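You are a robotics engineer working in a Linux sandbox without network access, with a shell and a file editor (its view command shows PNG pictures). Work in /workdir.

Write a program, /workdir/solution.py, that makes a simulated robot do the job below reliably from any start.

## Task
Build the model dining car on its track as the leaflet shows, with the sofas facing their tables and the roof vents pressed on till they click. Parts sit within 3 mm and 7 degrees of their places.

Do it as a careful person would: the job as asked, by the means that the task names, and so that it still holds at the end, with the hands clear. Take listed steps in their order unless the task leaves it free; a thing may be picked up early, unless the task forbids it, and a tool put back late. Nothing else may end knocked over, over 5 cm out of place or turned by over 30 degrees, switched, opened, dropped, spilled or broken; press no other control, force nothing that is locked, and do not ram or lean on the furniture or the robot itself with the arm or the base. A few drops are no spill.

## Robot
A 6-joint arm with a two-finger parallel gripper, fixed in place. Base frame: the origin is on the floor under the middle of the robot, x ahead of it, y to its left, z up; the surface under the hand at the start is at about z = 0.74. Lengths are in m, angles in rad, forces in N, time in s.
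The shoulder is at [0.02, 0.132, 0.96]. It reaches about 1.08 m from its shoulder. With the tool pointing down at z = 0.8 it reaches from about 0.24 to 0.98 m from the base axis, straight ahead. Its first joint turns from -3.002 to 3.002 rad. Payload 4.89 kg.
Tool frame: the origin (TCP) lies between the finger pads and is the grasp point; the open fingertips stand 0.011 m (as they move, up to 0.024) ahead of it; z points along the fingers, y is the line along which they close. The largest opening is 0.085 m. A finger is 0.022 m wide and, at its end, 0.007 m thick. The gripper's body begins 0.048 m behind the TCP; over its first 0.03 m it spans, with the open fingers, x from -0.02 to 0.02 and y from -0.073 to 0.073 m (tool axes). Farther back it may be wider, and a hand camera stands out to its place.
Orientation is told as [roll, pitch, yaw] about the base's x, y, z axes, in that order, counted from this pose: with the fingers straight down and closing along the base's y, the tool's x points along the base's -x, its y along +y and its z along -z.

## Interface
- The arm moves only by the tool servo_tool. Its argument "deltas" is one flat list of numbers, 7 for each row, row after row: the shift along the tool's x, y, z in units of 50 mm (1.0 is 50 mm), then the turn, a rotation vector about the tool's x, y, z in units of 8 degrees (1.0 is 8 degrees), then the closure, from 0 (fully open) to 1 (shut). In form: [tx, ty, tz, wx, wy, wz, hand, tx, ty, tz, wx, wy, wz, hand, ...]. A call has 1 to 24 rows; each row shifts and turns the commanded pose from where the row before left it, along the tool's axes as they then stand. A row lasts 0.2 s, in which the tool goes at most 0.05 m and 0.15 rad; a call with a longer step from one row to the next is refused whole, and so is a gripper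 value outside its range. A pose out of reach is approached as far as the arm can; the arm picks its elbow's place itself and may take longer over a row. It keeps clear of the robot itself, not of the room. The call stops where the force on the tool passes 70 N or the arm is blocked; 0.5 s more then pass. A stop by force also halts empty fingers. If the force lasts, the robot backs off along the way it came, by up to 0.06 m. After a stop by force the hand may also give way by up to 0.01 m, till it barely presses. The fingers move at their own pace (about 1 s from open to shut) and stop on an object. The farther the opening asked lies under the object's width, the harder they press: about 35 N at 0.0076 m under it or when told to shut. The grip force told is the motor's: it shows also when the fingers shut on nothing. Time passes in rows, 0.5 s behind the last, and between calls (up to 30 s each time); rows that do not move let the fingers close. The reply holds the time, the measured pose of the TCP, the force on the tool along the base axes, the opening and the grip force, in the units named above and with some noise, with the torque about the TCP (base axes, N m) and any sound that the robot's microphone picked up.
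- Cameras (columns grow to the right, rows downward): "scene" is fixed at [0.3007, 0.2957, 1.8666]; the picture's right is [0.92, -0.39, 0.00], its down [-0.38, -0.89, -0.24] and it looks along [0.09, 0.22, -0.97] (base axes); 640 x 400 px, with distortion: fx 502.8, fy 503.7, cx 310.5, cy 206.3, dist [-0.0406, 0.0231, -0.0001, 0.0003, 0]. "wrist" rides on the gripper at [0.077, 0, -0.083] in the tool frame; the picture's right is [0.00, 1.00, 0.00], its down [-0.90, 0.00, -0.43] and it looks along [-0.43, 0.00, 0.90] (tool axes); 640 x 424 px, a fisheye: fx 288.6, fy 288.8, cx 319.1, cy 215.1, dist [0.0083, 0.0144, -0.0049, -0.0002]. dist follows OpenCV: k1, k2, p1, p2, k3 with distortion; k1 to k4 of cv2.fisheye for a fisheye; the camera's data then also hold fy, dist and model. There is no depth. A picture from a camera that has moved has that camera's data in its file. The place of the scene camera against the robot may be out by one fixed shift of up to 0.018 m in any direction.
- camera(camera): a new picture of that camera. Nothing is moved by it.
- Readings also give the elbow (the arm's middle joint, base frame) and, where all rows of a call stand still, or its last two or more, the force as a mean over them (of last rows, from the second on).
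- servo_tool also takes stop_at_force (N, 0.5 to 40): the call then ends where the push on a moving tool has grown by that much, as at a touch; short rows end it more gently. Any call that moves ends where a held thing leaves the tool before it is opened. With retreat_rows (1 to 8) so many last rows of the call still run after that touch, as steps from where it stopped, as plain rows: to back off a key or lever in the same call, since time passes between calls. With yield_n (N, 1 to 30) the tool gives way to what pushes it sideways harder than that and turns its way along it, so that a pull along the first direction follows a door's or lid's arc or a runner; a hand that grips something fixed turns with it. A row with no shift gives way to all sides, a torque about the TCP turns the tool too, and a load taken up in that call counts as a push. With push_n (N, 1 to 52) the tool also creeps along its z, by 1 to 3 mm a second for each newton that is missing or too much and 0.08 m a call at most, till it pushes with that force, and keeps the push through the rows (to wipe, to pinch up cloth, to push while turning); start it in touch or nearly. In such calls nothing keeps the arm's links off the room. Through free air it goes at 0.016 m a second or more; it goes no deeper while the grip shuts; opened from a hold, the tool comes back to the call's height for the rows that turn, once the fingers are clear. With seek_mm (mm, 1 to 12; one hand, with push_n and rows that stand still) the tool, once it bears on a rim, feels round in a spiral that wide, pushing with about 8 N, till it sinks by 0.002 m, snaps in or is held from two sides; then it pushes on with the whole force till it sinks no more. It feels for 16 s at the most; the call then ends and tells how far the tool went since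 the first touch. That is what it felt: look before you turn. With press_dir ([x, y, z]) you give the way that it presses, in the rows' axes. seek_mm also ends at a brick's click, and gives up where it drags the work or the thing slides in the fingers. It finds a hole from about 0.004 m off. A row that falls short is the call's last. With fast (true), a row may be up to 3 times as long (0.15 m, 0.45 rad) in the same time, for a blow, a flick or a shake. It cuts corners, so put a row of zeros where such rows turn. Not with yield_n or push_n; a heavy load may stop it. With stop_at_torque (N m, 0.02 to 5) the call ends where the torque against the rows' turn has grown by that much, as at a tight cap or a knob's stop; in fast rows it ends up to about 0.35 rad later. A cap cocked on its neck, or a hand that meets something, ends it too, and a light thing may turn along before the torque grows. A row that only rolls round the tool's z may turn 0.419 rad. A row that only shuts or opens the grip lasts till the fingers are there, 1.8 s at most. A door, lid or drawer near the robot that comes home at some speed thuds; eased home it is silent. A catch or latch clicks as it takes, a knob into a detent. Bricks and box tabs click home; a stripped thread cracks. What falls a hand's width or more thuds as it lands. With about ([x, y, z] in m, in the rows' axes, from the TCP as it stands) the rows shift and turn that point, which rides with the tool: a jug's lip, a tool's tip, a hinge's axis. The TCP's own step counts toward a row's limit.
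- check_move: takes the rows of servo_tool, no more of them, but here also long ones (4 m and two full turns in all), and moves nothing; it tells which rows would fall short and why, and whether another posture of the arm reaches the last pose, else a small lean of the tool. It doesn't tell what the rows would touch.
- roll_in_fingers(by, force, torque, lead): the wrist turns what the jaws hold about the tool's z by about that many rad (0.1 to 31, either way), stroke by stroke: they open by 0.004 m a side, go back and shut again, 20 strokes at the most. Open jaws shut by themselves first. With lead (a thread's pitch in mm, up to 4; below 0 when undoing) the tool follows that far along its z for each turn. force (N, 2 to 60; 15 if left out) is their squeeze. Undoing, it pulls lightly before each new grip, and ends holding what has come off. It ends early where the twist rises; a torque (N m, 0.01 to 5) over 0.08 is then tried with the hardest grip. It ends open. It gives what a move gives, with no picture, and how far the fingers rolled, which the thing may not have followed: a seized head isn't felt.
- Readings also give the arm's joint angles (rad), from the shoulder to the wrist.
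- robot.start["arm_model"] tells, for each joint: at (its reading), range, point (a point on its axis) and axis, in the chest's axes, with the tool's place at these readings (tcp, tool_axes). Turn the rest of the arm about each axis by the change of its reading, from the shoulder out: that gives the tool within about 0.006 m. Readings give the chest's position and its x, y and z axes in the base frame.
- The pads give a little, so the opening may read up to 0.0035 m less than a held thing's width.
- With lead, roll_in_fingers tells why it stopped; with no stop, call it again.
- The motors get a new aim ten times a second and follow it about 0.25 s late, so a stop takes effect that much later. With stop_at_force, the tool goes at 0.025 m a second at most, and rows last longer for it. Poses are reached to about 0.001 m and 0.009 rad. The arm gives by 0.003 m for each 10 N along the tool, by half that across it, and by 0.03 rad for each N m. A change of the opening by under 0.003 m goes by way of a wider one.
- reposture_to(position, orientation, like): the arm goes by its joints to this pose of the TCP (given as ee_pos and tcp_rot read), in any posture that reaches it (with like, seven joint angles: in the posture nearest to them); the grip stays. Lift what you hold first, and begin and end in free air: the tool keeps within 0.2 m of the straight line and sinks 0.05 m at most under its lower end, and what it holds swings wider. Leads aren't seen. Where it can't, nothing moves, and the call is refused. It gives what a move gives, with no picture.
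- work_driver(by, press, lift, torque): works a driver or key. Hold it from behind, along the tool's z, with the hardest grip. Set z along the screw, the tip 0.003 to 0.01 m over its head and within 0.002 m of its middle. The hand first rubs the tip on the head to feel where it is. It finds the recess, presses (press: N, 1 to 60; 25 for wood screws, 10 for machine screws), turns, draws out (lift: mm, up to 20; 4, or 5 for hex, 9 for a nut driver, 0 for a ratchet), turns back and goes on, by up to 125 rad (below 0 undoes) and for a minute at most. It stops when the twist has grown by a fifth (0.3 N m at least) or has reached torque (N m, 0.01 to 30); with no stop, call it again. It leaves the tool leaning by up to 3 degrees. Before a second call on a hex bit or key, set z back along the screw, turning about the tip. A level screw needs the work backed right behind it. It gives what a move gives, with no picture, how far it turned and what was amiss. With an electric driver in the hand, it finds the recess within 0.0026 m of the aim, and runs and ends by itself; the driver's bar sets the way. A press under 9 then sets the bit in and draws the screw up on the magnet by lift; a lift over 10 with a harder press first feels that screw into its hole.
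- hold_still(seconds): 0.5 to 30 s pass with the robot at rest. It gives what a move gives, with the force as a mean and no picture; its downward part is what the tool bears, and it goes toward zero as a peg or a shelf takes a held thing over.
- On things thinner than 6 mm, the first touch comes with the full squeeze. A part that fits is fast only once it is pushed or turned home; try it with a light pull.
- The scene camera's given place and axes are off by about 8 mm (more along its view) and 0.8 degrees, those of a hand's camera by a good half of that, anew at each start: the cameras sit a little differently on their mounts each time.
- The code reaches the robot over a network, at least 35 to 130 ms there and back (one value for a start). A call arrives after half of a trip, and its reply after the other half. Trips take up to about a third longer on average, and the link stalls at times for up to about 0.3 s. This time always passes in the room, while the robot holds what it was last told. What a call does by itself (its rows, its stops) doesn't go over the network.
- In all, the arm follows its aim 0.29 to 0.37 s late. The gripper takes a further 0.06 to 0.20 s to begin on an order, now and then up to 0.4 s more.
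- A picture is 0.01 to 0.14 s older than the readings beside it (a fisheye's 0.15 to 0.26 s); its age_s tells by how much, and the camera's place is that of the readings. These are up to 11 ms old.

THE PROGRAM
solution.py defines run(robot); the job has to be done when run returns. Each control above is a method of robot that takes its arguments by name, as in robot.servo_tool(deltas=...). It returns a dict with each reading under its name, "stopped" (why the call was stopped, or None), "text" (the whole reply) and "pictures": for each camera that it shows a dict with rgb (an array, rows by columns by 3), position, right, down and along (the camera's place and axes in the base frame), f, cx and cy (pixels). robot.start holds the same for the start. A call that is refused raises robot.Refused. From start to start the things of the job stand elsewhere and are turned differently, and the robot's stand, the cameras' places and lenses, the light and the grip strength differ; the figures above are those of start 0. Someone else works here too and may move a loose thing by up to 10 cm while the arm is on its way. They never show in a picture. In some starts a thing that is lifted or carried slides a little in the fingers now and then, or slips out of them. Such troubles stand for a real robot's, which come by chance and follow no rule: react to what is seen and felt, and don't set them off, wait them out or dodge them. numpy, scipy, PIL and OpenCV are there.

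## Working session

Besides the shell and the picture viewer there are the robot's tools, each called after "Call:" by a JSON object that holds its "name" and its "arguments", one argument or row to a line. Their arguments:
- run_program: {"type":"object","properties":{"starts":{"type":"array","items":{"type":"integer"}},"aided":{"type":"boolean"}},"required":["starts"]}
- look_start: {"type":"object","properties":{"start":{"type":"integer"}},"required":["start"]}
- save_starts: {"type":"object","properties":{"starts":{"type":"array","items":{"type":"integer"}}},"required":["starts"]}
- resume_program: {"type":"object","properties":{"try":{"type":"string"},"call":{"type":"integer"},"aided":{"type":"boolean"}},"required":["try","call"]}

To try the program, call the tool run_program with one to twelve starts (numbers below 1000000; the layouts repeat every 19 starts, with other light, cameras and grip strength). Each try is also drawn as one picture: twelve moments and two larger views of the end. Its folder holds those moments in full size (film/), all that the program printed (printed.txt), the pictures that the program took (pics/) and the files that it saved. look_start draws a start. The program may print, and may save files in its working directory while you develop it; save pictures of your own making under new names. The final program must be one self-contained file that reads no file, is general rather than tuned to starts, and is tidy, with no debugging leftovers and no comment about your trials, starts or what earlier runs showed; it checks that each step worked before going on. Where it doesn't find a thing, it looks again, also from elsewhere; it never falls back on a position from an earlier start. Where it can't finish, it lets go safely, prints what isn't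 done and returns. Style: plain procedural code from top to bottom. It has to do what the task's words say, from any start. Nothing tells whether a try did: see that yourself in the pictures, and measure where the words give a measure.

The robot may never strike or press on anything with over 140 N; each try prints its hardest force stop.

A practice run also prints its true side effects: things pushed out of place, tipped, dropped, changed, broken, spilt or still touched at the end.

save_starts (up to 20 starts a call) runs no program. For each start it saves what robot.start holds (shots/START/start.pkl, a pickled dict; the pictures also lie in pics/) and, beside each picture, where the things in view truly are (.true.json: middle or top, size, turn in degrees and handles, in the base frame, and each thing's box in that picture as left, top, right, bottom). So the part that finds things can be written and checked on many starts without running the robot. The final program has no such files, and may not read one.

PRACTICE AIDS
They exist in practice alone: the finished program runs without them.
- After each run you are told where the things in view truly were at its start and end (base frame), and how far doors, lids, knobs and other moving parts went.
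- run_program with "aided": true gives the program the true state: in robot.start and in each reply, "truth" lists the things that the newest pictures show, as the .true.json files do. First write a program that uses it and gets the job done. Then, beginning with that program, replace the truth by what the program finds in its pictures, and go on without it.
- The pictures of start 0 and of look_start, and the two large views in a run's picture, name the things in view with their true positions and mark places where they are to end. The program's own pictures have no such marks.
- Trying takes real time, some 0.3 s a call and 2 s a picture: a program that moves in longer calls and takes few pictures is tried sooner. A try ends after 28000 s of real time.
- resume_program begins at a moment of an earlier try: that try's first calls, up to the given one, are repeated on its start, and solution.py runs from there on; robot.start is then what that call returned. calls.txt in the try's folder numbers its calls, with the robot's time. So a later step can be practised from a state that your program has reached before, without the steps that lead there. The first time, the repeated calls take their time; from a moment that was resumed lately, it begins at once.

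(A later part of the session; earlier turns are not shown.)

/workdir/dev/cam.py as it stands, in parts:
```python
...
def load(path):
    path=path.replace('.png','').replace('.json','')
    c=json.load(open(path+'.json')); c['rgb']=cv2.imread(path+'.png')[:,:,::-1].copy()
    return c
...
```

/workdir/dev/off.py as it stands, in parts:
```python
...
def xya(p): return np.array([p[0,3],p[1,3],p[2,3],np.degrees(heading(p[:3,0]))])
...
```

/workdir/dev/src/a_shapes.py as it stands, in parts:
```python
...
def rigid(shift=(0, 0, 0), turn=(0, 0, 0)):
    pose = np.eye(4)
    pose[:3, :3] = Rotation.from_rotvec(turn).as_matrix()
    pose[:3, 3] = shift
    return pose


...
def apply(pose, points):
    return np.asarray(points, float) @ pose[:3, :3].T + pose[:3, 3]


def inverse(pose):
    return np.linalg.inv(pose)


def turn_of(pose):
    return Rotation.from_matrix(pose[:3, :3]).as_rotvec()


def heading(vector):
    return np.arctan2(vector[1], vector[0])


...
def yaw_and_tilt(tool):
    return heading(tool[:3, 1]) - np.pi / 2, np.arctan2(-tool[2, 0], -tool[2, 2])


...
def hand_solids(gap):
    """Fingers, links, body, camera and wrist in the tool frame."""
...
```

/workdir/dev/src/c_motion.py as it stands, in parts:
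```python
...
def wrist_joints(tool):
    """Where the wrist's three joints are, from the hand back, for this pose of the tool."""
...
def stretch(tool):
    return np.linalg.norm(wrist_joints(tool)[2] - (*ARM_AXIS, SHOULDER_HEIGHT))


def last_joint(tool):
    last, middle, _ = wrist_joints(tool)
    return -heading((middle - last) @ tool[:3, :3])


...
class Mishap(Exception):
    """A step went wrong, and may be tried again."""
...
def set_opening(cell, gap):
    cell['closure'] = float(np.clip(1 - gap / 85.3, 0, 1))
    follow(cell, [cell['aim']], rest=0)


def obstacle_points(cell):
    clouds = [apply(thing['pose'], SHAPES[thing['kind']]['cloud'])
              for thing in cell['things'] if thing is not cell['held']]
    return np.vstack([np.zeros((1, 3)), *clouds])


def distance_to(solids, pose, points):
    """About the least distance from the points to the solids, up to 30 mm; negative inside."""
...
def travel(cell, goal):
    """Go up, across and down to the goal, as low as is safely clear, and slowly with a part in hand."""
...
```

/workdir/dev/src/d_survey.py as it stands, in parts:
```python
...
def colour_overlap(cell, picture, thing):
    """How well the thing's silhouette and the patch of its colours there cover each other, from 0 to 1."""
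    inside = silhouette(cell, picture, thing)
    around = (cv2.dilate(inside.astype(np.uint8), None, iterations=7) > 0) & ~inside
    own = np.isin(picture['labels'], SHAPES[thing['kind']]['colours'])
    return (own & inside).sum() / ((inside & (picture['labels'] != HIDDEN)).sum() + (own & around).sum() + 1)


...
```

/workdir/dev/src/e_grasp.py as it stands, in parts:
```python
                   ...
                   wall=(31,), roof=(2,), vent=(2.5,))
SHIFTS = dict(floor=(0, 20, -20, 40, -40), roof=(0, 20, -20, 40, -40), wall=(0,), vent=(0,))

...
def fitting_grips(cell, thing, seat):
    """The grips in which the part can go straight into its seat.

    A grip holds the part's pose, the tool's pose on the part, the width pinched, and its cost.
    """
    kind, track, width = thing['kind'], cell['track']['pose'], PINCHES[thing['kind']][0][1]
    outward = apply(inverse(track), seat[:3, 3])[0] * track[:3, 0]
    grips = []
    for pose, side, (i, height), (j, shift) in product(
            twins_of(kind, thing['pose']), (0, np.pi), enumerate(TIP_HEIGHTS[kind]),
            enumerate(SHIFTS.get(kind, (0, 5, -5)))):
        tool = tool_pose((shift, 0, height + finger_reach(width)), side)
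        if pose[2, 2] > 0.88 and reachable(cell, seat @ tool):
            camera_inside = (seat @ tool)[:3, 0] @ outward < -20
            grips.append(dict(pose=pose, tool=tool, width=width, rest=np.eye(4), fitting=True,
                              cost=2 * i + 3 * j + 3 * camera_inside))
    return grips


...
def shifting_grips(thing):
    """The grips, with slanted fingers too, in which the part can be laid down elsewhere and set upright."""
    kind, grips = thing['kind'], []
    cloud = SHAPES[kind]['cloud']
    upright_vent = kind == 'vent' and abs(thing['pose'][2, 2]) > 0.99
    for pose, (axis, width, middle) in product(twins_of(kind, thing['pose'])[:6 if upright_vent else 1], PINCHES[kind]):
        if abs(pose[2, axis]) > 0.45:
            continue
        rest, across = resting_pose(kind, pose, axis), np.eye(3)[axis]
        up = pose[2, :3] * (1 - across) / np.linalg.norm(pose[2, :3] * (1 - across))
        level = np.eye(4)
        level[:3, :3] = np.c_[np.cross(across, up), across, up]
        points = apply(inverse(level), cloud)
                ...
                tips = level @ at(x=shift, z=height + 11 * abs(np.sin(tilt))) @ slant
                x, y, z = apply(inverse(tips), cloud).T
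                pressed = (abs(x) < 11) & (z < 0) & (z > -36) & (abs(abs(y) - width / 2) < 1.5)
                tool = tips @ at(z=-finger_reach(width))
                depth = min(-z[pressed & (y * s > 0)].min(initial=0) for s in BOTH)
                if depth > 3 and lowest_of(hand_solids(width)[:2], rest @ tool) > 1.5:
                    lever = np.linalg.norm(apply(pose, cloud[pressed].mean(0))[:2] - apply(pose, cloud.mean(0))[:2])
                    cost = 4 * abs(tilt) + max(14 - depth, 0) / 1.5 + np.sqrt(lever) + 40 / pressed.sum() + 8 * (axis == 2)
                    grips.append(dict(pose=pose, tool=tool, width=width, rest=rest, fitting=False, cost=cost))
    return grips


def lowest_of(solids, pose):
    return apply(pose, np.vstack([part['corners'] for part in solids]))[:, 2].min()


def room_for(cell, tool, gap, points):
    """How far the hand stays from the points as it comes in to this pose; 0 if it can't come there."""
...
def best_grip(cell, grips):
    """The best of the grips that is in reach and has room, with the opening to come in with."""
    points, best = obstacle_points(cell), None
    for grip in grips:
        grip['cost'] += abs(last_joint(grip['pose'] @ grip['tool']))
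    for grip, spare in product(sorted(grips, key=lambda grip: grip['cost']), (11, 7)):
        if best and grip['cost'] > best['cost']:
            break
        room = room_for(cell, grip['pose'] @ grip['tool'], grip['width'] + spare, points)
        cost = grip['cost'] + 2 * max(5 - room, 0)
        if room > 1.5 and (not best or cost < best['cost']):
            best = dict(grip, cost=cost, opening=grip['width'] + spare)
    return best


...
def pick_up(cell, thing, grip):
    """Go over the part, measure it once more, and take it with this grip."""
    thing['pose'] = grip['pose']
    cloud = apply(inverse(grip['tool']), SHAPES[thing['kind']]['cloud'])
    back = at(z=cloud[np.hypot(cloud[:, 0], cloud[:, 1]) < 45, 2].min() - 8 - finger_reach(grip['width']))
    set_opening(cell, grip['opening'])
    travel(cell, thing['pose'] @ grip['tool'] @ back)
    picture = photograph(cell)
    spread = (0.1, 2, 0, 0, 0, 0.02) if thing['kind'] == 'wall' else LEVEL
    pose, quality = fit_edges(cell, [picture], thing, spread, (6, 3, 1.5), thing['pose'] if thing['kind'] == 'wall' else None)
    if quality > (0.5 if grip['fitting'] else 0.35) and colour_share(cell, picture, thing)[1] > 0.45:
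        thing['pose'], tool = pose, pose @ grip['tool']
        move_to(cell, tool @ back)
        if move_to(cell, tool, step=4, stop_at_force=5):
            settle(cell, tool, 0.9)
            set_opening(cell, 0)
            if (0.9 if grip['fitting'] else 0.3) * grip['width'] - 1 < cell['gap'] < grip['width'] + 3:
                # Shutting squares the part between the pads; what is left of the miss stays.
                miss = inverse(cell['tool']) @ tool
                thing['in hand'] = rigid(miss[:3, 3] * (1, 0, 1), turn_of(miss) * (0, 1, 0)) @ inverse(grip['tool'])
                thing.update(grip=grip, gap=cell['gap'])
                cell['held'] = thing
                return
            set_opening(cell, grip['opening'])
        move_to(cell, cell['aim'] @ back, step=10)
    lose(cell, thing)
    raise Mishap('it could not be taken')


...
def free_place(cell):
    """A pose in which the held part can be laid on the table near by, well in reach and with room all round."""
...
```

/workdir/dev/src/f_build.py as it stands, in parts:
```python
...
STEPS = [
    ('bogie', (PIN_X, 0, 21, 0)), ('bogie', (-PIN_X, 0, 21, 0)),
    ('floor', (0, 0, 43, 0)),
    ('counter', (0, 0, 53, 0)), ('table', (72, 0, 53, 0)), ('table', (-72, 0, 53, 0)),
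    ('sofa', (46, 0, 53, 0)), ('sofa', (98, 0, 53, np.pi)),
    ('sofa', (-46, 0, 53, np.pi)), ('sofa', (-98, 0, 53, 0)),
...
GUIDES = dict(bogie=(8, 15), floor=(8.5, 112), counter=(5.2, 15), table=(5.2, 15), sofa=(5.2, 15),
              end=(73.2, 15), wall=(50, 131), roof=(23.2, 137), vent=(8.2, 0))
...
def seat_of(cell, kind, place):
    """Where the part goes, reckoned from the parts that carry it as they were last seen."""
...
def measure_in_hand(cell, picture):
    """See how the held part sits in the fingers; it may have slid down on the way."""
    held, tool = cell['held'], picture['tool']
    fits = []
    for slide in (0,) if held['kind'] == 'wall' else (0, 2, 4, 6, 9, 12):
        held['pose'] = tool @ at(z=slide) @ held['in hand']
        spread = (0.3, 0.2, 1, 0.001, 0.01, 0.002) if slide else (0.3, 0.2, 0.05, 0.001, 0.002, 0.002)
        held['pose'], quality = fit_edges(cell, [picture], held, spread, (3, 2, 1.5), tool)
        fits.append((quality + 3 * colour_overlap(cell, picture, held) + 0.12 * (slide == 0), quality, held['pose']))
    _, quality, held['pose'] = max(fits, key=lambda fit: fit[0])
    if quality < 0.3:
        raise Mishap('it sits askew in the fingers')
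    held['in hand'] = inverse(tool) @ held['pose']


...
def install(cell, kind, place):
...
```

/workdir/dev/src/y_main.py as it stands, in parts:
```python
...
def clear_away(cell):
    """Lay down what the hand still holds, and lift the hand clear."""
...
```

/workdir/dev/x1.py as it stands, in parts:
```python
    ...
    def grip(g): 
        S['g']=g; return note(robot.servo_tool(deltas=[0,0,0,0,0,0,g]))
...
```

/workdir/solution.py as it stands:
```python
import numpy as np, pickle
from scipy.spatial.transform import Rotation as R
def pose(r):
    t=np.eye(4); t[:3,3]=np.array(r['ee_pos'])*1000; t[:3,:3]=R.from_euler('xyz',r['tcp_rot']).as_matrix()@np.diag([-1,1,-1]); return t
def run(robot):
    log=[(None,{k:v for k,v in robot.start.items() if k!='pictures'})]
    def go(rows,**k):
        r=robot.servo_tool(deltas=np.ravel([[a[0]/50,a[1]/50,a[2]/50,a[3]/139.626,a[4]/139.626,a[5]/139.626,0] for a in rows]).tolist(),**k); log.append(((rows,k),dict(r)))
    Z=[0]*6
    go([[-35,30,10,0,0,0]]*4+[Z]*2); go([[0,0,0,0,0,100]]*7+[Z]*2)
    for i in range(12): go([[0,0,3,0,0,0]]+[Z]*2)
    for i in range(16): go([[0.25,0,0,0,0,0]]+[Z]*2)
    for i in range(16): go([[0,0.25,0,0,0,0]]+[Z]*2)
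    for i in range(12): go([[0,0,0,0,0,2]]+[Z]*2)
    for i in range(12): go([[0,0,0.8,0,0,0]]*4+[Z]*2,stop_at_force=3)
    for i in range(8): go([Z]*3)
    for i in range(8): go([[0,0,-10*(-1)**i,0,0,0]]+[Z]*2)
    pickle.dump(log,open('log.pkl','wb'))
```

```bash
cd /workdir/dev; python - <<'E'
import re
p='src/f_build.py'; s=open(p).read()
s=s.replace("quality + 3 * colour_overlap(cell, picture, held) + 0.12 * (slide == 0)","quality + 4 * colour_overlap(cell, picture, held) + 0.2 * (slide == 0)")
open(p,'w').write(s)
E
cat > src/z_debug.py <<'E'



# ================= dev hooks (not in the final program)
import pickle as _pk, time as _tm, traceback as _tb
np.set_printoptions(precision=2, suppress=True, linewidth=220)
_D = dict(n=0, calls=0, t0=_tm.time(), truth=None, cell=None, clock=0, step=-1)
_NAME = dict(floor='carriage floor', sofa='model sofa', table='model table', counter='model counter', end='carriage end', wall='window wall', roof='carriage roof', vent='roof vent')
def _xya(p): return np.array([p[0, 3], p[1, 3], p[2, 3], np.degrees(heading(p[:3, 0]))])
def _v6(p): return np.r_[p[:3, 3], turn_of(p) * 1000]
_F = open('log.txt', 'w')
def LOG(*a): print('[%d %.0fs]' % (_D['calls'], _D['clock']), *a, flush=True, file=_F)
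def _state(cell): return {k: v for k, v in cell.items() if k != 'robot'}
def REPORT(cell):
    LOG('fix', _v6(cell['camera fix']), cell['reading offset'], cell['mount'][:3, 3], 'table %.2f' % cell['table'], 'real %.0f' % (_tm.time() - _D['t0']))
    for t in sorted(cell['things'], key=lambda t: t['kind']): print('   ', t['kind'], _xya(t['pose']), '%.2f' % t.get('score', 0), t['placed'], file=_F)
class _Robot:
    def __init__(s, r): s.r = r; s.start = r.start; s.Refused = r.Refused
    def __getattr__(s, n):
        f = getattr(s.r, n)
        def g(**k):
            try: q = f(**k)
            except s.Refused as e:
                LOG('REFUSED', e); _D['calls'] += 1; raise
            _D['calls'] += 1; _D['clock'] = q.get('clock', _D['clock'])
            if q.get('truth'): _D['truth'] = q['truth']
            if n != 'camera':
                if q.get('stopped') and (_D.get('seat') is None or 'as was asked' not in q['stopped']): LOG('STOPPED', q['stopped'], q['wrist_force'])
                if q.get('heard'): LOG('SOUND', q.get('heard'))
            return q
        return g
_note = note_reading
def note_reading(cell, reply): _D['cell'] = cell; _note(cell, reply)
_prep = prepare_picture
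def prepare_picture(cell, shot):
    _D['n'] += 1; s = dict(shot); s['rgb'] = cv2.imencode('.png', shot['rgb'])[1]
    _pk.dump(dict(shot=s, cell=_state(cell), truth=_D['truth'], calls=_D['calls']), open('p%03d.pkl' % _D['n'], 'wb'))
    return _prep(cell, shot)
_upd = update_things
def update_things(cell, picture):
    b = {id(t): t for t in cell['things']}; t0 = _tm.time(); _upd(cell, picture); a = {id(t): t for t in cell['things']}
    f = lambda t: '%s(%.0f,%.0f,%.0f|%.2f)' % (t['kind'], *_xya(t['pose'])[[0, 1, 3]], t.get('score', 0))
    LOG('p%03d' % _D['n'], _xya(cell['tool']).round(), '%.1fs' % (_tm.time() - t0), *['+' + f(t) for i, t in a.items() if i not in b], *['-' + f(t) for i, t in b.items() if i not in a])
_run = run
RESUME = None
DROPS = None
def run(robot):
    robot = _Robot(robot)
    _D['rng'] = np.random.default_rng(int(abs(robot.start['pictures']['wrist']['f']) * 1000) if 'wrist' in (robot.start.get('pictures') or {}) else 1)
    _D['drops'] = list(DROPS(_D['rng'])) if DROPS else []
    if _D['drops']: LOG('test drops at steps', _D['drops'])
    try:
        if RESUME is None: return _run(robot)
        import base64, zlib
        d = _pk.loads(zlib.decompress(base64.b64decode(RESUME))); cell = d['cell']; cell['robot'] = robot; _D.update(cell=cell, calls=d['calls'], n=d['n'])
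        try:
            for kind, place in STEPS[_done(cell):]: install(cell, kind, place)
            print('The dining car is built.')
        except Unfinished as e: print('Not finished', e)
        clear_away(cell)
    except Exception: LOG('CRASH', _tb.format_exc()); raise
    finally: REPORT(_D['cell'])
def _done(c): return sum(t['placed'] and t['kind'] in GUIDES for t in c['things'])
def _wrap(name, before=None, after=None):
    f = globals()[name]
    def g(cell, *a, **k):
        b = before(cell, *a) if before else None
        r = f(cell, *a, **k)
        if after: after(cell, r, b, *a)
        return r
    globals()[name] = g
def _near(t):
    return min([x for x in _D['truth'] or [] if x['name'] == _NAME.get(t['kind'], t['kind'])], key=lambda x: np.linalg.norm(np.array(x['centre']) * 1000 - t['pose'][:3, 3]), default=None)
def _truth(t):
    x = _near(t)
    if not x: return ''
    k = SHAPES[t['kind']]['corners']; mid = apply(t['pose'], (k.min(0) + k.max(0)) / 2)
    return 'TRUE d %s yaw %s tilt %s' % ((np.array(x['centre']) * 1000 - mid).round(1), x['yaw'], x['tilt'])
def _tilt(p): return 'tilt %.0f' % np.degrees(np.arccos(np.clip(p[2, 2], -1, 1)))
def _bi(c, k, p):
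    i = _D['step'] = _done(c); LOG('===== step', i, k, p, 'real %.0f' % (_tm.time() - _D['t0']))
    _pk.dump(dict(cell=_state(c), calls=_D['calls'], n=_D['n']), open('s%02d.pkl' % i, 'wb'))
_wrap('install', _bi)
_try = try_part
def try_part(cell, kind, place):
    _D['seat'] = None; _D['tries'] = _D.get('tries', 0) + 1
    _pk.dump(dict(cell=_state(cell), calls=_D['calls'], n=_D['n']), open('t%02d.pkl' % _D['tries'], 'wb'))
    try: return _try(cell, kind, place)
    except Mishap as e: LOG('MISHAP', kind, e, '(next t%02d)' % (_D['tries'] + 1), 'tool', _xya(cell['tool']), 'line', _tb.extract_tb(e.__traceback__)[2].name); raise
_wrap('prepare', None, lambda c, r, b: REPORT(c))
_wrap('find_part', None, lambda c, t, b, *a: LOG('found', t['kind'], _xya(t['pose']), _tilt(t['pose']), _truth(t)))
_wrap('locate', lambda c, *a: (_tm.time(), _D['n']), lambda c, t, b, k, p: LOG('LOCATE p%03d-%03d %.0fs' % (b[1] + 1, _D['n'], _tm.time() - b[0]), _xya(p), '->', (_xya(t['pose']), _tilt(t['pose']), t['score'], _truth(t)) if t else None))
_wrap('best_grip', lambda c, *a: _tm.time(), lambda c, r, b, g: LOG('grip of %d' % len(g), '%.1fs' % (_tm.time() - b), None if r is None else ('fit' if r['fitting'] else 'SHIFT', np.degrees(yaw_and_tilt(r['pose'] @ r['tool'])).round().tolist(), r['width'], r['opening'], r['tool'][:3, 3], 'cost %.1f' % r['cost'], 'stretch %.0f' % stretch(r['pose'] @ r['tool']))))
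_wrap('set_down', lambda c: c['held'], lambda c, r, t: LOG('set down', _xya(t['pose']), _tilt(t['pose']), 'track', apply(inverse(c['track']['pose']), t['pose'][:3, 3])))
_wrap('pick_up', None, lambda c, r, b, t, g: LOG('pick p%03d' % _D['n'], 'gap %.1f' % c['gap'], 'F', c['force'], _v6(t['in hand'] @ g['tool']), _truth(t)))
def _am(c, r, b, p):
    t = c['held']; d = _v6(t['in hand'] @ inverse(b))
    x = _near(t); k = SHAPES[t['kind']]['corners']; mid = apply(t['pose'], (k.min(0) + k.max(0)) / 2)
    LOG('in hand p%03d' % _D['n'], d, 'gap %.1f' % c['gap'], 'SLID' if abs(d[2]) > 1 else '', 'TRUE d %s tilt %s' % (p['tool'][:3, :3].T @ (np.array(x['centre']) * 1000 - mid), x['tilt']) if x else '')
_wrap('measure_in_hand', lambda c, p: c['held']['in hand'], _am)
_wrap('measure_car', lambda c, p: [(t, t['pose']) for t in c['things']], lambda c, r, b, p: LOG('car p%03d' % _D['n'], *['%s %s' % (t['kind'], _v6(inverse(q) @ t['pose'])[[0, 1, 5]]) for t, q in b if t['pose'] is not q]))
def _bw(c, seat, top): _D['seat'] = seat; return c['held']['in hand']
def _aw(c, r, b, *a): _D['seat'] = None; LOG('level wall', _v6(c['held']['in hand'] @ inverse(b)))
_wrap('level_wall', _bw, _aw)
def _bl(c, seat, e): _D['seat'] = _D['last seat'] = seat; LOG('hover', _v6(inverse(seat) @ c['held']['pose']), _truth(c['held']))
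def _al(c, r, b, *a): _D['seat'] = None; LOG('lower ->', '%.2f' % r)
_wrap('lower', _bl, _al)
_wrap('press_home', lambda c: _D.update(seat=_D['last seat']), lambda c, r, b: _al(c, r, b))
def _af(c, r, b, *a):
    s = _D.get('seat')
    if s is not None and c['held']: LOG('    ', _v6(inverse(s) @ c['held']['pose']), 'F', s[:3, :3].T @ c['force'], 'M', s[:3, :3].T @ c['moment'], '' if r else 'stop')
_wrap('follow', None, _af)
def _as(c, r, b, t, place):
    LOG('CHECK p%03d' % _D['n'], t['kind'], r, 'vs seat', _v6(inverse(seat_of(c, t['kind'], place)) @ t['pose'])[[0, 1, 5]], _truth(t))
_wrap('sits_well', None, _as)
_insert = insert
def insert(cell, kind, place):
    if _D['step'] in _D['drops']:
        _D['drops'].remove(_D['step']); share = _D['rng'].uniform(0.15, 1.1)
        goal = at(z=GUIDES[kind][0] + 12) @ seat_of(cell, kind, place) @ inverse(cell['held']['in hand'])
        real = follow
        def partial(cell, poses, **k):
            globals()['follow'] = real
            real(cell, poses[:max(int(len(poses) * share), 3)], rest=0)
            LOG('TEST DROP', kind, _xya(cell['held']['pose']), 'track', apply(inverse(cell['track']['pose']), cell['held']['pose'][:3, 3]))
            set_opening(cell, cell['gap'] + 12); set_opening(cell, 0); raise Mishap('test drop failed')
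        globals()['follow'] = partial
        travel(cell, goal)
    return _insert(cell, kind, place)
E
cat > make.sh <<'E'
#!/bin/bash
# make.sh | make.sh final | make.sh resume RUN FILE ; DROPS="lambda r: [..]" for test drops
cd /workdir/dev/src
if [ "$1" = final ]; then cat [a-y]*.py > /workdir/solution.py; else cat [a-z]*.py > /workdir/solution.py; fi
if [ "$1" = resume ]; then python - "$2" "$3" <<'P'
import sys,pickle,zlib,base64
d=pickle.load(open(f'/workdir/runs/{sys.argv[1]}/{sys.argv[2]}.pkl','rb')); d.pop('shot',0); d.pop('truth',0); d.setdefault('n',100)
open('/workdir/solution.py','a').write('RESUME = %r\n'%base64.b64encode(zlib.compress(pickle.dumps(d))))
print('resume at call',d['calls'])
P
fi
if [ -n "$DROPS" ]; then echo "DROPS = $DROPS" >> /workdir/solution.py; fi
python -m py_compile /workdir/solution.py && wc -l /workdir/solution.py
E
./make.sh; python -m pyflakes /workdir/solution.py 2>&1 | head -20; ls /workdir/runs | tail -30; nproc
```

```text
1531 /workdir/solution.py
python3.13: No module named pyflakes
002_start13
003_start0
004_start0
005_start0
006_start0
007_start0
008_start0
010_start0
011_start0
011_start15
012_start0
013_start0
014_start0
015_start1
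015_start2
015_start3
015_start4
016_start10
016_start11
016_start12
016_start13
016_start15
016_start2
016_start3
016_start5
016_start6
016_start7
016_start8
016_start9
017_start0
2
```

```bash
cd /workdir/dev; cat > t_grip.py <<'E'
exec(open('/workdir/dev/off.py').read())
class Mock:
    class Refused(Exception): pass
    def __init__(s,cell): s.c=cell; s.tool=cell['tool'].copy(); s.rows=0; s.path=[]
    def servo_tool(s,deltas,**k):
        for r in np.reshape(deltas,(-1,7)):
            assert np.linalg.norm(r[:3])<=1.0001 and np.linalg.norm(r[3:6])*np.radians(8)<=0.15,(r)
            s.tool=s.tool@rigid(r[:3]*50,r[3:6]*np.radians(8)); s.rows+=1; s.path.append(s.tool)
        e=Rotation.from_matrix(s.tool[:3,:3]@np.diag([-1,1,-1])).as_euler('xyz')
        return dict(ee_pos=(s.tool[:3,3]-s.c['reading offset'])/1000,tcp_rot=e,finger_gap=max(85*(1-r[6]),s.c['held']['gap'] if s.c['held'] else 0)/1000,moment=[0,0,0],wrist_force=[0,0,0],stopped=None)
for run in ['016_start5','016_start7','016_start8','016_start12','016_start15']:
    cell=pickle.load(open(f'/workdir/runs/{run}/s00.pkl','rb'))['cell']
    cell['aim']=cell['tool']; cell['robot']=Mock(cell); cell['lost']=None
    cell['table edges']=ConvexHull(obstacle_points(cell)[1:,:2]).equations
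    print(run)
    for t in cell['things']:
        if t['kind'] in GUIDES:
            place=[p for k,p in STEPS if k==t['kind']][0]
            seat=cell['track']['pose']@at(*place); cell['held']=None
            t0=time.time(); g=best_grip(cell,fitting_grips(cell,t,seat)); t1=time.time()
            s='%-8s %s r=%.0f fit %.1fs %s'%(t['kind'],xya(t['pose']).round(),np.hypot(*t['pose'][:2,3]),t1-t0,None if g is None else '%.1f'%g['cost'])
            if g is None:
                gs=shifting_grips(t); t2=time.time(); g=best_grip(cell,gs); t3=time.time()
                s+=' shift %d %.1f %.1fs %s'%(len(gs),t2-t1,t3-t2,None if g is None else (np.degrees(yaw_and_tilt(g['pose']@g['tool'])).round(),g['width'],g['tool'][:3,3],round(g['cost'],1)))
                if g:
                    t['in hand']=inverse(g['tool']); t['grip']=g; t['gap']=g['width']; cell['held']=t; old=t['pose']; t['pose']=g['pose']
                    try: p=free_place(cell); s+=' place %s r=%.0f %.1fs'%(xya(p).round(),np.hypot(*p[:2,3]),time.time()-t3)
                    except Mishap as e: s+=str(e)
                    t['pose']=old
            print('  ',s)
E
python t_grip.py
```

```text
016_start5
   floor    [311. 449. 740. 148.] r=546 fit 0.1s 1.4
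   roof     [521. 589. 740. 136.] r=786 fit 0.1s 1.5
   bogie    [663. 285. 740.  65.] r=722 fit 0.0s 0.9
   bogie    [203. 705. 740. 166.] r=733 fit 0.1s 1.4
   counter  [167. 646. 740.  52.] r=667 fit 0.1s 0.3
   table    [397. 870. 740. 147.] r=957 fit 0.0s None shift 556 0.3 0.1s (array([57., 15.]), 24, array([ 0.  ,  2.37, 27.96]), np.float64(3.6)) place [ 172.  795.  740. -135.] r=814 1.6s
   table    [120. 749. 740.  53.] r=758 fit 0.0s 0.4
   sofa     [  64.  729.  740. -128.] r=732 fit 0.0s 0.5
   sofa     [  8. 706. 740.  85.] r=706 fit 0.0s 3.0
   sofa     [773. 192. 740.   7.] r=796 fit 0.0s 3.0
   sofa     [589. 360. 740.  87.] r=690 fit 0.0s 2.0
   end      [694. 388. 740. 104.] r=795 fit 0.0s 1.5
   end      [527. 209. 740. -96.] r=567 fit 0.0s 1.8
   vent     [579. 416. 740.   6.] r=713 fit 0.0s 0.2
   vent     [589. 622. 740.  -6.] r=856 fit 0.0s 0.2
   wall     [242. 842. 746. -48.] r=876 fit 0.1s 1.1
   wall     [279. 876. 746. -48.] r=919 fit 0.1s 1.1
016_start7
   floor    [350. 421. 740. 135.] r=547 fit 0.1s 1.5
   roof     [597. 531. 740. 129.] r=798 fit 0.1s 1.5
   bogie    [510. 247. 740. 162.] r=566 fit 0.0s 0.5
   bogie    [154. 587. 740.  88.] r=607 fit 0.1s 0.4
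   counter  [399. 664. 740. 161.] r=775 fit 0.1s 1.3
   sofa     [247. 669. 740. 109.] r=713 fit 0.1s 2.4
   sofa     [ 29. 714. 740. 103.] r=714 fit 0.0s 2.8
   sofa     [628. 134. 740.  57.] r=642 fit 0.0s 2.2
   sofa     [ 381.  302.  740. -144.] r=486 fit 0.0s 0.2
   end      [829. 433. 740. -85.] r=935 fit 0.1s 1.8
   end      [592. 336. 740.  87.] r=681 fit 0.0s 1.2
   vent     [696. 279. 740.  -6.] r=750 fit 0.0s 0.2
   vent     [763. 241. 740.  -6.] r=800 fit 0.0s 0.3
   table    [400. 877. 740.  96.] r=964 fit 0.0s None shift 556 0.2 0.1s (array([-264.,   15.]), 36, array([-2.43,  0.  , 30.99]), np.float64(3.9)) place [166. 747. 740.  75.] r=765 1.6s
   table    [306. 949. 740. 160.] r=997 fit 0.0s None shift 556 0.3 0.2s (array([70., 15.]), 24, array([ 0.  ,  6.37, 31.96]), np.float64(4.5)) place [138. 775. 740. 135.] r=788 1.5s
   wall     [251. 798. 746. -45.] r=837 fit 0.1s 1.2
   wall     [286. 833. 746. -45.] r=881 fit 0.1s 1.2
016_start8
   floor    [442. 370. 740. 132.] r=576 fit 0.1s 1.4
   roof     [656. 536. 740. 134.] r=847 fit 0.2s 1.4
   bogie    [663. 176. 740.  60.] r=686 fit 0.1s 1.0
   bogie    [333. 637. 740. 154.] r=719 fit 0.1s 1.4
   counter  [280. 483. 740.  59.] r=559 fit 0.0s 0.1
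   table    [165. 584. 740.  53.] r=607 fit 0.0s 0.2
   table    [203. 623. 740. 168.] r=656 fit 0.1s 1.7
   sofa     [153. 800. 740. -64.] r=814 fit 0.0s 0.7
   sofa     [ 753.  329.  740. -116.] r=822 fit 0.1s 0.8
   sofa     [288. 762. 740.  37.] r=815 fit 0.1s 2.7
   end      [789. 208. 740.  73.] r=816 fit 0.1s 1.2
   vent     [717. 124. 740.  -3.] r=728 fit 0.1s 0.0
   vent     [586. 217. 740.  -0.] r=625 fit 0.1s 0.2
   sofa     [915. 350. 740. 162.] r=980 fit 0.0s None shift 435 0.5 0.1s (array([-18.,  15.]), 36, array([ 3.26, -0.  , 26.99]), np.float64(2.6)) place [710. 272. 740.  75.] r=760 2.3s
   end      [839. 384. 740. -11.] r=923 fit 0.1s 0.5
   wall     [365. 804. 746. -41.] r=883 fit 0.1s 1.4
   wall     [398. 842. 746. -41.] r=931 fit 0.1s 1.4
016_start12
   floor    [353. 509. 740. 130.] r=620 fit 0.1s 1.5
   roof     [604. 598. 740. 139.] r=850 fit 0.1s 1.4
   bogie    [487. 335. 740.  53.] r=591 fit 0.0s 0.5
   bogie    [178. 637. 740. 139.] r=661 fit 0.1s 1.2
   counter  [227. 504. 740.  77.] r=553 fit 0.0s 0.3
   table    [184. 830. 740.  -8.] r=851 fit 0.0s 1.4
   table    [500. 880. 740.  33.] r=1012 fit 0.0s None shift 556 0.4 0.8s (array([-147.,  -30.]), 36, array([-2.97,  0.  , 27.34]), np.float64(6.9)) place [435. 717. 740. 135.] r=839 1.8s
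   sofa     [ 288.  758.  740. -147.] r=811 fit 0.1s 0.5
   sofa     [190. 730. 740.   7.] r=754 fit 0.1s 2.0
   sofa     [700. 394. 740. -54.] r=803 fit 0.1s 1.8
   sofa     [ 332.  431.  740. -128.] r=544 fit 0.1s 0.2
   end      [739. 225. 740.  16.] r=772 fit 0.1s 0.2
   end      [617. 396. 740. 154.] r=733 fit 0.1s 2.3
   vent     [600. 264. 740.  -0.] r=656 fit 0.1s 0.2
   vent     [580. 302. 740.   6.] r=654 fit 0.1s 0.2
   wall     [287. 849. 746. -45.] r=896 fit 0.1s 1.2
   wall     [322. 884. 746. -45.] r=941 fit 0.0s None shift 556 0.3 1.8s (array([-225.,   15.]), 4, array([-13.67,  -0.  ,  46.22]), np.float64(8.3)) place [491. 632. 740. -45.] r=801 1.6s
016_start15
   floor    [427. 398. 741. 119.] r=584 fit 0.1s 1.5
   roof     [651. 558. 741. 135.] r=857 fit 0.1s 1.4
   bogie    [230. 574. 741. 155.] r=619 fit 0.1s 1.5
   bogie    [889. 392. 741.  25.] r=972 fit 0.1s 3.1
   counter  [331. 675. 741.  59.] r=752 fit 0.1s 0.0
   table    [294. 635. 741.  67.] r=700 fit 0.1s 0.1
   sofa     [210. 728. 741. -68.] r=758 fit 0.1s 0.8
   sofa     [691. 235. 741. 125.] r=730 fit 0.5s 9.7
   sofa     [677.  84. 741.  -2.] r=682 fit 0.1s 3.0
   end      [742. 299. 741. 118.] r=800 fit 0.1s 1.8
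   end      [573. 210. 741.  35.] r=610 fit 0.1s 0.5
   vent     [678. 364. 741.  -6.] r=769 fit 0.1s 0.1
   table    [469. 724. 741.  28.] r=863 fit 0.1s 0.4
   sofa     [483. 946. 741. 103.] r=1062 fit 0.0s None shift 435 0.5 1.8s None
   vent     [655. 147. 741.  -6.] r=672 fit 0.1s 0.1
   wall     [305. 816. 747. -37.] r=871 fit 0.1s 1.4
   wall     [335. 856. 747. -37.] r=919 fit 0.1s 1.4
```

```bash
cd /workdir/dev; cat > t_grip2.py <<'E'
exec(open('/workdir/dev/off.py').read())
lay=pickle.load(open('lay.pkl','rb')); print(type(lay), list(lay.keys())[:3] if isinstance(lay,dict) else len(lay))
k=list(lay.keys())[0] if isinstance(lay,dict) else 0
print(lay[k] if not isinstance(lay[k],list) else lay[k][:3])
cell=pickle.load(open(f'/workdir/runs/016_start15/s00.pkl','rb'))['cell']; cell['held']=None
t=[t for t in cell['things'] if t['kind']=='sofa' and t['pose'][1,3]>900][0]
pts=obstacle_points(cell); seen=set()
for g in shifting_grips(t):
    tool=g['pose']@g['tool']; key=tuple(np.degrees(yaw_and_tilt(tool)).round())
    if key in seen: continue
    seen.add(key)
    print(key,g['width'],'stretch %.0f %.0f'%(stretch(tool),stretch(at(z=60)@tool)),'j %.2f'%last_joint(tool),'low %.0f'%(wrist_joints(tool)[:,2].min()-cell['table']),'room %.1f'%distance_to(hand_solids(g['width']+7),tool,pts),'lowest %.1f'%(lowest_of(hand_solids(g['width']+7),tool)-cell['table']))
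print([ (t['kind'],xya(t['pose']).round()) for t in cell['things'] if t['kind'] in ('leaflet','track','rack')])
E
python t_grip2.py; grep -n "plan\|Not fin" /workdir/runs/016_start15/log.txt | head -40; cat /workdir/runs/016_start15/printed.txt | tail
```

```text
<class 'dict'> [0, 1, 2]
[{'name': 'bogie', 'centre': [0.188, 0.695, 0.755], 'size': [0.066, 0.046, 0.03], 'yaw': 7.0, 'tilt': 0, 'foot_top_z': [0.74, 0.77], 'box': [558, -4, 613, 65]}, {'name': 'bogie', 'centre': [0.856, 0.302, 0.755], 'size': [0.066, 0.046, 0.03], 'yaw': -71.0, 'tilt': 0, 'foot_top_z': [0.74, 0.77], 'box': [328, 342, 365, 367]}, {'name': 'carriage floor', 'centre': [0.405, 0.365, 0.781], 'size': [0.3, 0.058, 0.083], 'yaw': 146.0, 'tilt': 0, 'foot_top_z': [0.74, 0.823], 'box': [325, 27, 507, 236]}]
(np.float64(-257.0), np.float64(-60.0)) 36 stretch 1160 1162 j -0.36 low 143 room 3.6 lowest 2.4
(np.float64(-257.0), np.float64(-45.0)) 36 stretch 1104 1108 j -0.50 low 197 room 3.6 lowest 2.6
(np.float64(-257.0), np.float64(-30.0)) 36 stretch 1046 1051 j -0.62 low 237 room 3.6 lowest 2.8
(np.float64(-257.0), np.float64(-15.0)) 36 stretch 986 991 j -0.71 low 261 room 3.6 lowest 2.9
(np.float64(-257.0), np.float64(0.0)) 36 stretch 927 932 j -0.77 low 267 room 1.2 lowest 2.9
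(np.float64(-257.0), np.float64(15.0)) 36 stretch 873 877 j -0.81 low 243 room -13.1 lowest 2.9
(np.float64(-257.0), np.float64(30.0)) 36 stretch 828 829 j -0.80 low 202 room -17.3 lowest 2.8
(np.float64(-77.0), np.float64(-60.0)) 36 stretch 794 785 j 2.52 low 73 room -15.6 lowest 2.4
(np.float64(-77.0), np.float64(-45.0)) 36 stretch 799 796 j 2.39 low 145 room -16.4 lowest 2.6
(np.float64(-77.0), np.float64(-30.0)) 36 stretch 828 829 j 2.34 low 202 room -17.3 lowest 2.8
(np.float64(-77.0), np.float64(-15.0)) 36 stretch 873 877 j 2.33 low 243 room -13.1 lowest 2.9
(np.float64(-77.0), np.float64(0.0)) 36 stretch 927 932 j 2.37 low 267 room 1.2 lowest 2.9
(np.float64(-77.0), np.float64(15.0)) 36 stretch 986 991 j 2.43 low 261 room 3.6 lowest 2.9
(np.float64(-77.0), np.float64(30.0)) 36 stretch 1046 1051 j 2.52 low 237 room 3.6 lowest 2.8
(np.float64(13.0), np.float64(-60.0)) 18 stretch 1123 1125 j 0.37 low 144 room 2.9 lowest 2.2
(np.float64(13.0), np.float64(-45.0)) 18 stretch 1073 1077 j 0.52 low 198 room 3.5 lowest 2.2
(np.float64(13.0), np.float64(-30.0)) 18 stretch 1023 1029 j 0.64 low 238 room -31.5 lowest 2.3
(np.float64(13.0), np.float64(-15.0)) 18 stretch 975 980 j 0.73 low 262 room -21.3 lowest 2.3
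(np.float64(13.0), np.float64(0.0)) 18 stretch 929 934 j 0.80 low 268 room 0.8 lowest 2.3
(np.float64(13.0), np.float64(15.0)) 18 stretch 889 893 j 0.83 low 244 room 3.5 lowest 2.3
(np.float64(13.0), np.float64(30.0)) 18 stretch 859 860 j 0.83 low 204 room 3.5 lowest 2.3
(np.float64(-167.0), np.float64(-60.0)) 18 stretch 847 839 j -2.50 low 75 room -0.5 lowest 2.2
(np.float64(-167.0), np.float64(-45.0)) 18 stretch 843 840 j -2.37 low 147 room 3.5 lowest 2.2
(np.float64(-167.0), np.float64(-30.0)) 18 stretch 859 860 j -2.31 low 204 room 3.5 lowest 2.3
(np.float64(-167.0), np.float64(-15.0)) 18 stretch 889 893 j -2.31 low 244 room 3.5 lowest 2.3
(np.float64(-167.0), np.float64(0.0)) 18 stretch 929 934 j -2.34 low 268 room 0.8 lowest 2.3
(np.float64(-167.0), np.float64(15.0)) 18 stretch 975 980 j -2.41 low 262 room -21.3 lowest 2.3
(np.float64(-167.0), np.float64(30.0)) 18 stretch 1023 1029 j -2.50 low 238 room -31.5 lowest 2.3
[('track', array([506., 506., 741., -45.])), ('rack', array([320., 836., 741., -37.])), ('leaflet', array([626., 713., 741., -47.]))]
32:[53 96s] plan True 1.7s (array([ 889.44,  393.28,  741.03, -156.01]), [24.0, -0.0], 46, 57, array([ 0.  , -0.  , 30.55])) truth [890, 394, 755] yaw -156.0 tilt 0 foot 740
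44:[77 136s] plan True 1.3s (array([230.83, 574.44, 741.03, -25.18]), [-25.0, 0.0], 46, 57, array([-0.  ,  0.  , 30.55])) truth [230, 574, 755] yaw -25.0 tilt 0 foot 740
60:[107 184s] plan True 2.0s (array([426.98, 397.67, 741.03, 119.38]), [-241.0, -0.0], 58, 69, array([-0.  ,  0.  , 21.24])) truth [426, 398, 781] yaw 120.0 tilt 0 foot 740
72:[134 230s] plan True 1.5s (array([ 331.28,  675.57,  741.03, -119.94]), [60.0, 0.0], 36, 47, array([ 0.  , -0.  , 28.92])) truth [331, 675, 759] yaw 60.0 tilt 0 foot 740
84:[161 275s] plan True 1.7s (array([ 469.3 ,  725.4 ,  741.03, -152.01]), [28.0, 0.0], 36, 47, array([ 0.  , -0.  , 29.92])) truth [469, 725, 750] yaw -152.0 tilt 0 foot 740
96:[190 321s] plan True 1.2s (array([294.41, 635.15, 741.03,  67.27]), [67.0, -0.0], 36, 47, array([-0.  ,  0.  , 29.92])) truth [294, 635, 750] yaw -112.0 tilt 0 foot 740
108:[214 360s] plan True 1.5s (array([210.04, 728.47, 741.03, -69.48]), [-249.0, -0.0], 36, 47, array([ 0.  , -0.  , 25.92])) truth [210, 728, 754] yaw 111.0 tilt 0 foot 740
124:[237 401s] plan True 1.3s None truth [481, 946, 754] yaw -75.0 tilt 0 foot 740
131:[243 401s] plan False 3.5s None truth [481, 946, 754] yaw -75.0 tilt 0 foot 740
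138:[252 408s] plan True 1.2s None truth [481, 946, 754] yaw -75.0 tilt 0 foot 740
145:[258 408s] plan False 3.0s None truth [481, 946, 754] yaw -75.0 tilt 0 foot 740
152:[267 414s] plan True 1.2s None truth [481, 946, 754] yaw -75.0 tilt 0 foot 740
159:[273 414s] plan False 3.0s None truth [481, 946, 754] yaw -75.0 tilt 0 foot 740
166:[282 421s] plan True 1.1s None truth [481, 946, 754] yaw -75.0 tilt 0 foot 740
173:[288 421s] plan False 3.1s None truth [481, 946, 754] yaw -75.0 tilt 0 foot 740
180:[297 427s] plan True 1.3s None truth [481, 946, 754] yaw -75.0 tilt 0 foot 740
187:[303 427s] plan False 5.0s None truth [481, 946, 754] yaw -75.0 tilt 0 foot 740
194:[312 434s] plan True 1.0s None truth [481, 946, 754] yaw -75.0 tilt 0 foot 740
201:[318 434s] plan False 3.1s None truth [481, 946, 754] yaw -75.0 tilt 0 foot 740
Not finished: the sofa could not be picked up. Not in place: sofa, sofa, sofa, end, end, wall, wall, roof, vent, vent
```

```bash
cd /workdir/dev; cat > t3.py <<'E'
exec(open('/workdir/dev/off.py').read())
lay=pickle.load(open('lay.pkl','rb'))
for k,v in lay.items():
    far=[(x['name'].split()[-1],[round(c*1000) for c in x['centre'][:2]],x['yaw'],round(np.hypot(x['centre'][0]*1000-60,x['centre'][1]*1000))) for x in v if np.hypot(x['centre'][0]*1000-60,x['centre'][1]*1000)>885]
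    print(k,len(v),far)
E
python t3.py; ls /workdir/runs/016_start15 | head -5; ls /workdir/shots/15/* | head
```

```text
0 16 [('table', [378, 847], -158.0, 905)]
1 16 []
2 16 []
3 16 [('wall', [838, 433], -90.0, 890)]
4 16 []
5 16 [('table', [398, 870], -32.0, 933), ('wall', [272, 867], -49.0, 893)]
6 16 []
7 16 [('table', [399, 876], -84.0, 939), ('table', [305, 948], -21.0, 979)]
8 16 [('sofa', [916, 350], -16.0, 925), ('wall', [396, 839], -42.0, 904)]
9 16 [('counter', [356, 839], 58.0, 890)]
10 16 []
11 16 []
12 16 [('table', [499, 882], 33.0, 985), ('wall', [322, 884], -45.0, 922)]
13 16 [('wall', [359, 833], -47.0, 885)]
14 16 []
15 16 [('bogie', [890, 394], -156.0, 919), ('sofa', [481, 946], -75.0, 1035), ('wall', [330, 850], -37.0, 892)]
16 16 []
17 16 []
18 16 [('sofa', [139, 967], -47.0, 970), ('wall', [295, 865], -44.0, 896)]
calls.txt
film
film.png
log.txt
p001.pkl
/workdir/shots/15/start.pkl

/workdir/shots/15/pics:
000_scene.json
000_scene.png
000_scene.true.json
000_wrist.json
000_wrist.png
000_wrist.true.json
```

Call:
{"name": "look_start", "arguments": {
  "start": 15
}}

```text
clock: 0.0
ee_pos: [0.2699, 0.5508, 1.0241]
tcp_rot: [0.0, 0.0, 0.0]
wrist_force: [-0.9, 0.1, -0.2]
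moment: [-0.02, -0.02, 0.0]
finger_gap: 0.0854
grasp_force: 0.0
joint angles: [0.977, 0.23, 0.0, 1.62, 1.848, 1.571, 0.977]
elbow: [0.1078, 0.0844, 1.375]
chest position: [-0.0001, -0.0, 0.9599]
chest axes: [[1.0, 0.0, 0.0], [0.0, 1.0, 0.0], [0.0, 0.0, 1.0]]
pictures: runs/018_start15/pics/000_scene.png, runs/018_start15/pics/000_wrist.png
```

View /workdir/runs/018_start15/pics/000_scene.png

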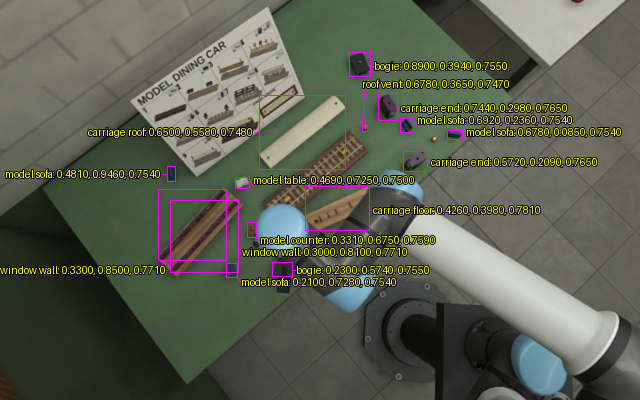

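```bash
cd /workdir/dev; python - <<'E'
p='src/e_grasp.py'; s=open(p).read()
s=s.replace("wall=(0,), vent=(0,))","wall=(0, 28, -28, 56, -56), vent=(0,))")
s=s.replace("""    A grip holds the part's pose, the tool's pose on the part, the width pinched, and its cost.
""","""    A grip holds the part's pose, the tool's pose on the part, the width pinched, and its cost.
    With a skew, the fingers come in turned by that much, and turn the part as they shut.
""")
s=s.replace("grips.append(dict(pose=pose, tool=tool, width=width, rest=np.eye(4), fitting=True,","grips.append(dict(pose=pose, tool=tool, width=width, skew=0, rest=np.eye(4), fitting=True,")
s=s.replace("""                    grips.append(dict(pose=pose, tool=tool, width=width, rest=rest, fitting=False, cost=cost))
""","""                    grips += [dict(pose=pose, tool=tool, width=width, skew=skew, rest=rest, fitting=False,
                                   cost=cost + 20 * abs(skew)) for skew in skews]
""")
s=s.replace("""    upright_vent = kind""","""    skews = (0, 0.22, -0.22, 0.44, -0.44) if SHAPES[kind]['radius'] < 50 else (0,)
    upright_vent = kind""")
s=s.replace('''def lowest_of(solids, pose):''','''def taking_pose(grip, pose):
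    """Where the tool goes to take the part that lies in this pose."""
    tool = pose @ grip['tool']
    tips = apply(tool, (0, 0, 15))
    return at(*tips, grip['skew']) @ at(*-tips) @ tool


def lowest_of(solids, pose):''')
s=s.replace("""        grip['cost'] += abs(last_joint(grip['pose'] @ grip['tool']))
""","""        grip['cost'] += abs(last_joint(taking_pose(grip, grip['pose'])))
""")
s=s.replace("""        room = room_for(cell, grip['pose'] @ grip['tool'], grip['width'] + spare, points)
""","""        opening = min(grip['width'] + spare + 30 * abs(grip['skew']), 85)
        room = room_for(cell, taking_pose(grip, grip['pose']), opening, points)
""")
s=s.replace("opening=grip['width'] + spare)","opening=opening)")
s=s.replace("""    travel(cell, thing['pose'] @ grip['tool'] @ back)""","""    travel(cell, taking_pose(grip, thing['pose']) @ back)""")
s=s.replace("""        thing['pose'], tool = pose, pose @ grip['tool']""","""        thing['pose'], tool = pose, taking_pose(grip, pose)""")
s=s.replace("""grip['width'] - 1 < cell['gap'] < grip['width'] + 3:""","""grip['width'] - 1 < cell['gap'] < grip['opening'] - 4:""")
open(p,'w').write(s)
E
sed -i "s/g\['pose'\]@g\['tool'\])).round(),g\['width'\]/taking_pose(g,g['pose']))).round(),g['skew'],g['width']/" t_grip.py; sed -i "s/np.degrees(yaw_and_tilt(r\['pose'\] @ r\['tool'\])).round().tolist(), r\['width'\]/np.degrees(yaw_and_tilt(r['pose'] @ r['tool'])).round().tolist(), r['skew'], r['width']/" src/z_debug.py; python t_grip.py | grep -v "fit 0..s [0-3]\."
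```

```text
016_start5
   table    [397. 870. 740. 147.] r=957 fit 0.1s None shift 2780 0.6 1.0s (array([57., 15.]), 0, 24, array([ 0.  ,  2.37, 27.96]), np.float64(3.6)) place [ 172.  795.  740. -135.] r=814 2.5s
016_start7
   table    [400. 877. 740.  96.] r=964 fit 0.0s None shift 2780 0.3 0.5s (array([-264.,   15.]), 0, 36, array([-2.43,  0.  , 30.99]), np.float64(3.9)) place [166. 747. 740.  75.] r=765 1.5s
   table    [306. 949. 740. 160.] r=997 fit 0.0s None shift 2780 0.3 0.5s (array([70., 15.]), 0, 24, array([ 0.  ,  6.37, 31.96]), np.float64(4.5)) place [138. 775. 740. 135.] r=788 1.7s
016_start8
   sofa     [915. 350. 740. 162.] r=980 fit 0.0s None shift 2175 0.3 0.4s (array([-18.,  15.]), 0, 36, array([ 3.26, -0.  , 26.99]), np.float64(2.6)) place [710. 272. 740.  75.] r=760 1.5s
016_start12
   table    [500. 880. 740.  33.] r=1012 fit 0.0s None shift 2780 0.3 1.0s (array([-147.,  -30.]), 0, 36, array([-2.97,  0.  , 27.34]), np.float64(6.9)) place [435. 717. 740. 135.] r=839 1.3s
   wall     [322. 884. 746. -45.] r=941 fit 0.1s 10.3
016_start15
   sofa     [691. 235. 741. 125.] r=730 fit 0.3s 9.7
   sofa     [483. 946. 741. 103.] r=1062 fit 0.0s None shift 2175 0.4 4.9s (array([-142.,  -45.]), 0.44, 18, array([ 0.  , 13.32, 26.87]), np.float64(20.4)) place [309. 733. 741. 105.] r=795 1.5s
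```

```bash
cd /workdir/dev; python - <<'E'
p='src/e_grasp.py'; s=open(p).read()
s=s.replace("""cell['gap'] < grip['opening'] - 4:""","""cell['gap'] < grip['width'] + 3 + 25 * abs(grip['skew']):""")
open(p,'w').write(s)
E
./make.sh
```

```text
1542 /workdir/solution.py
```

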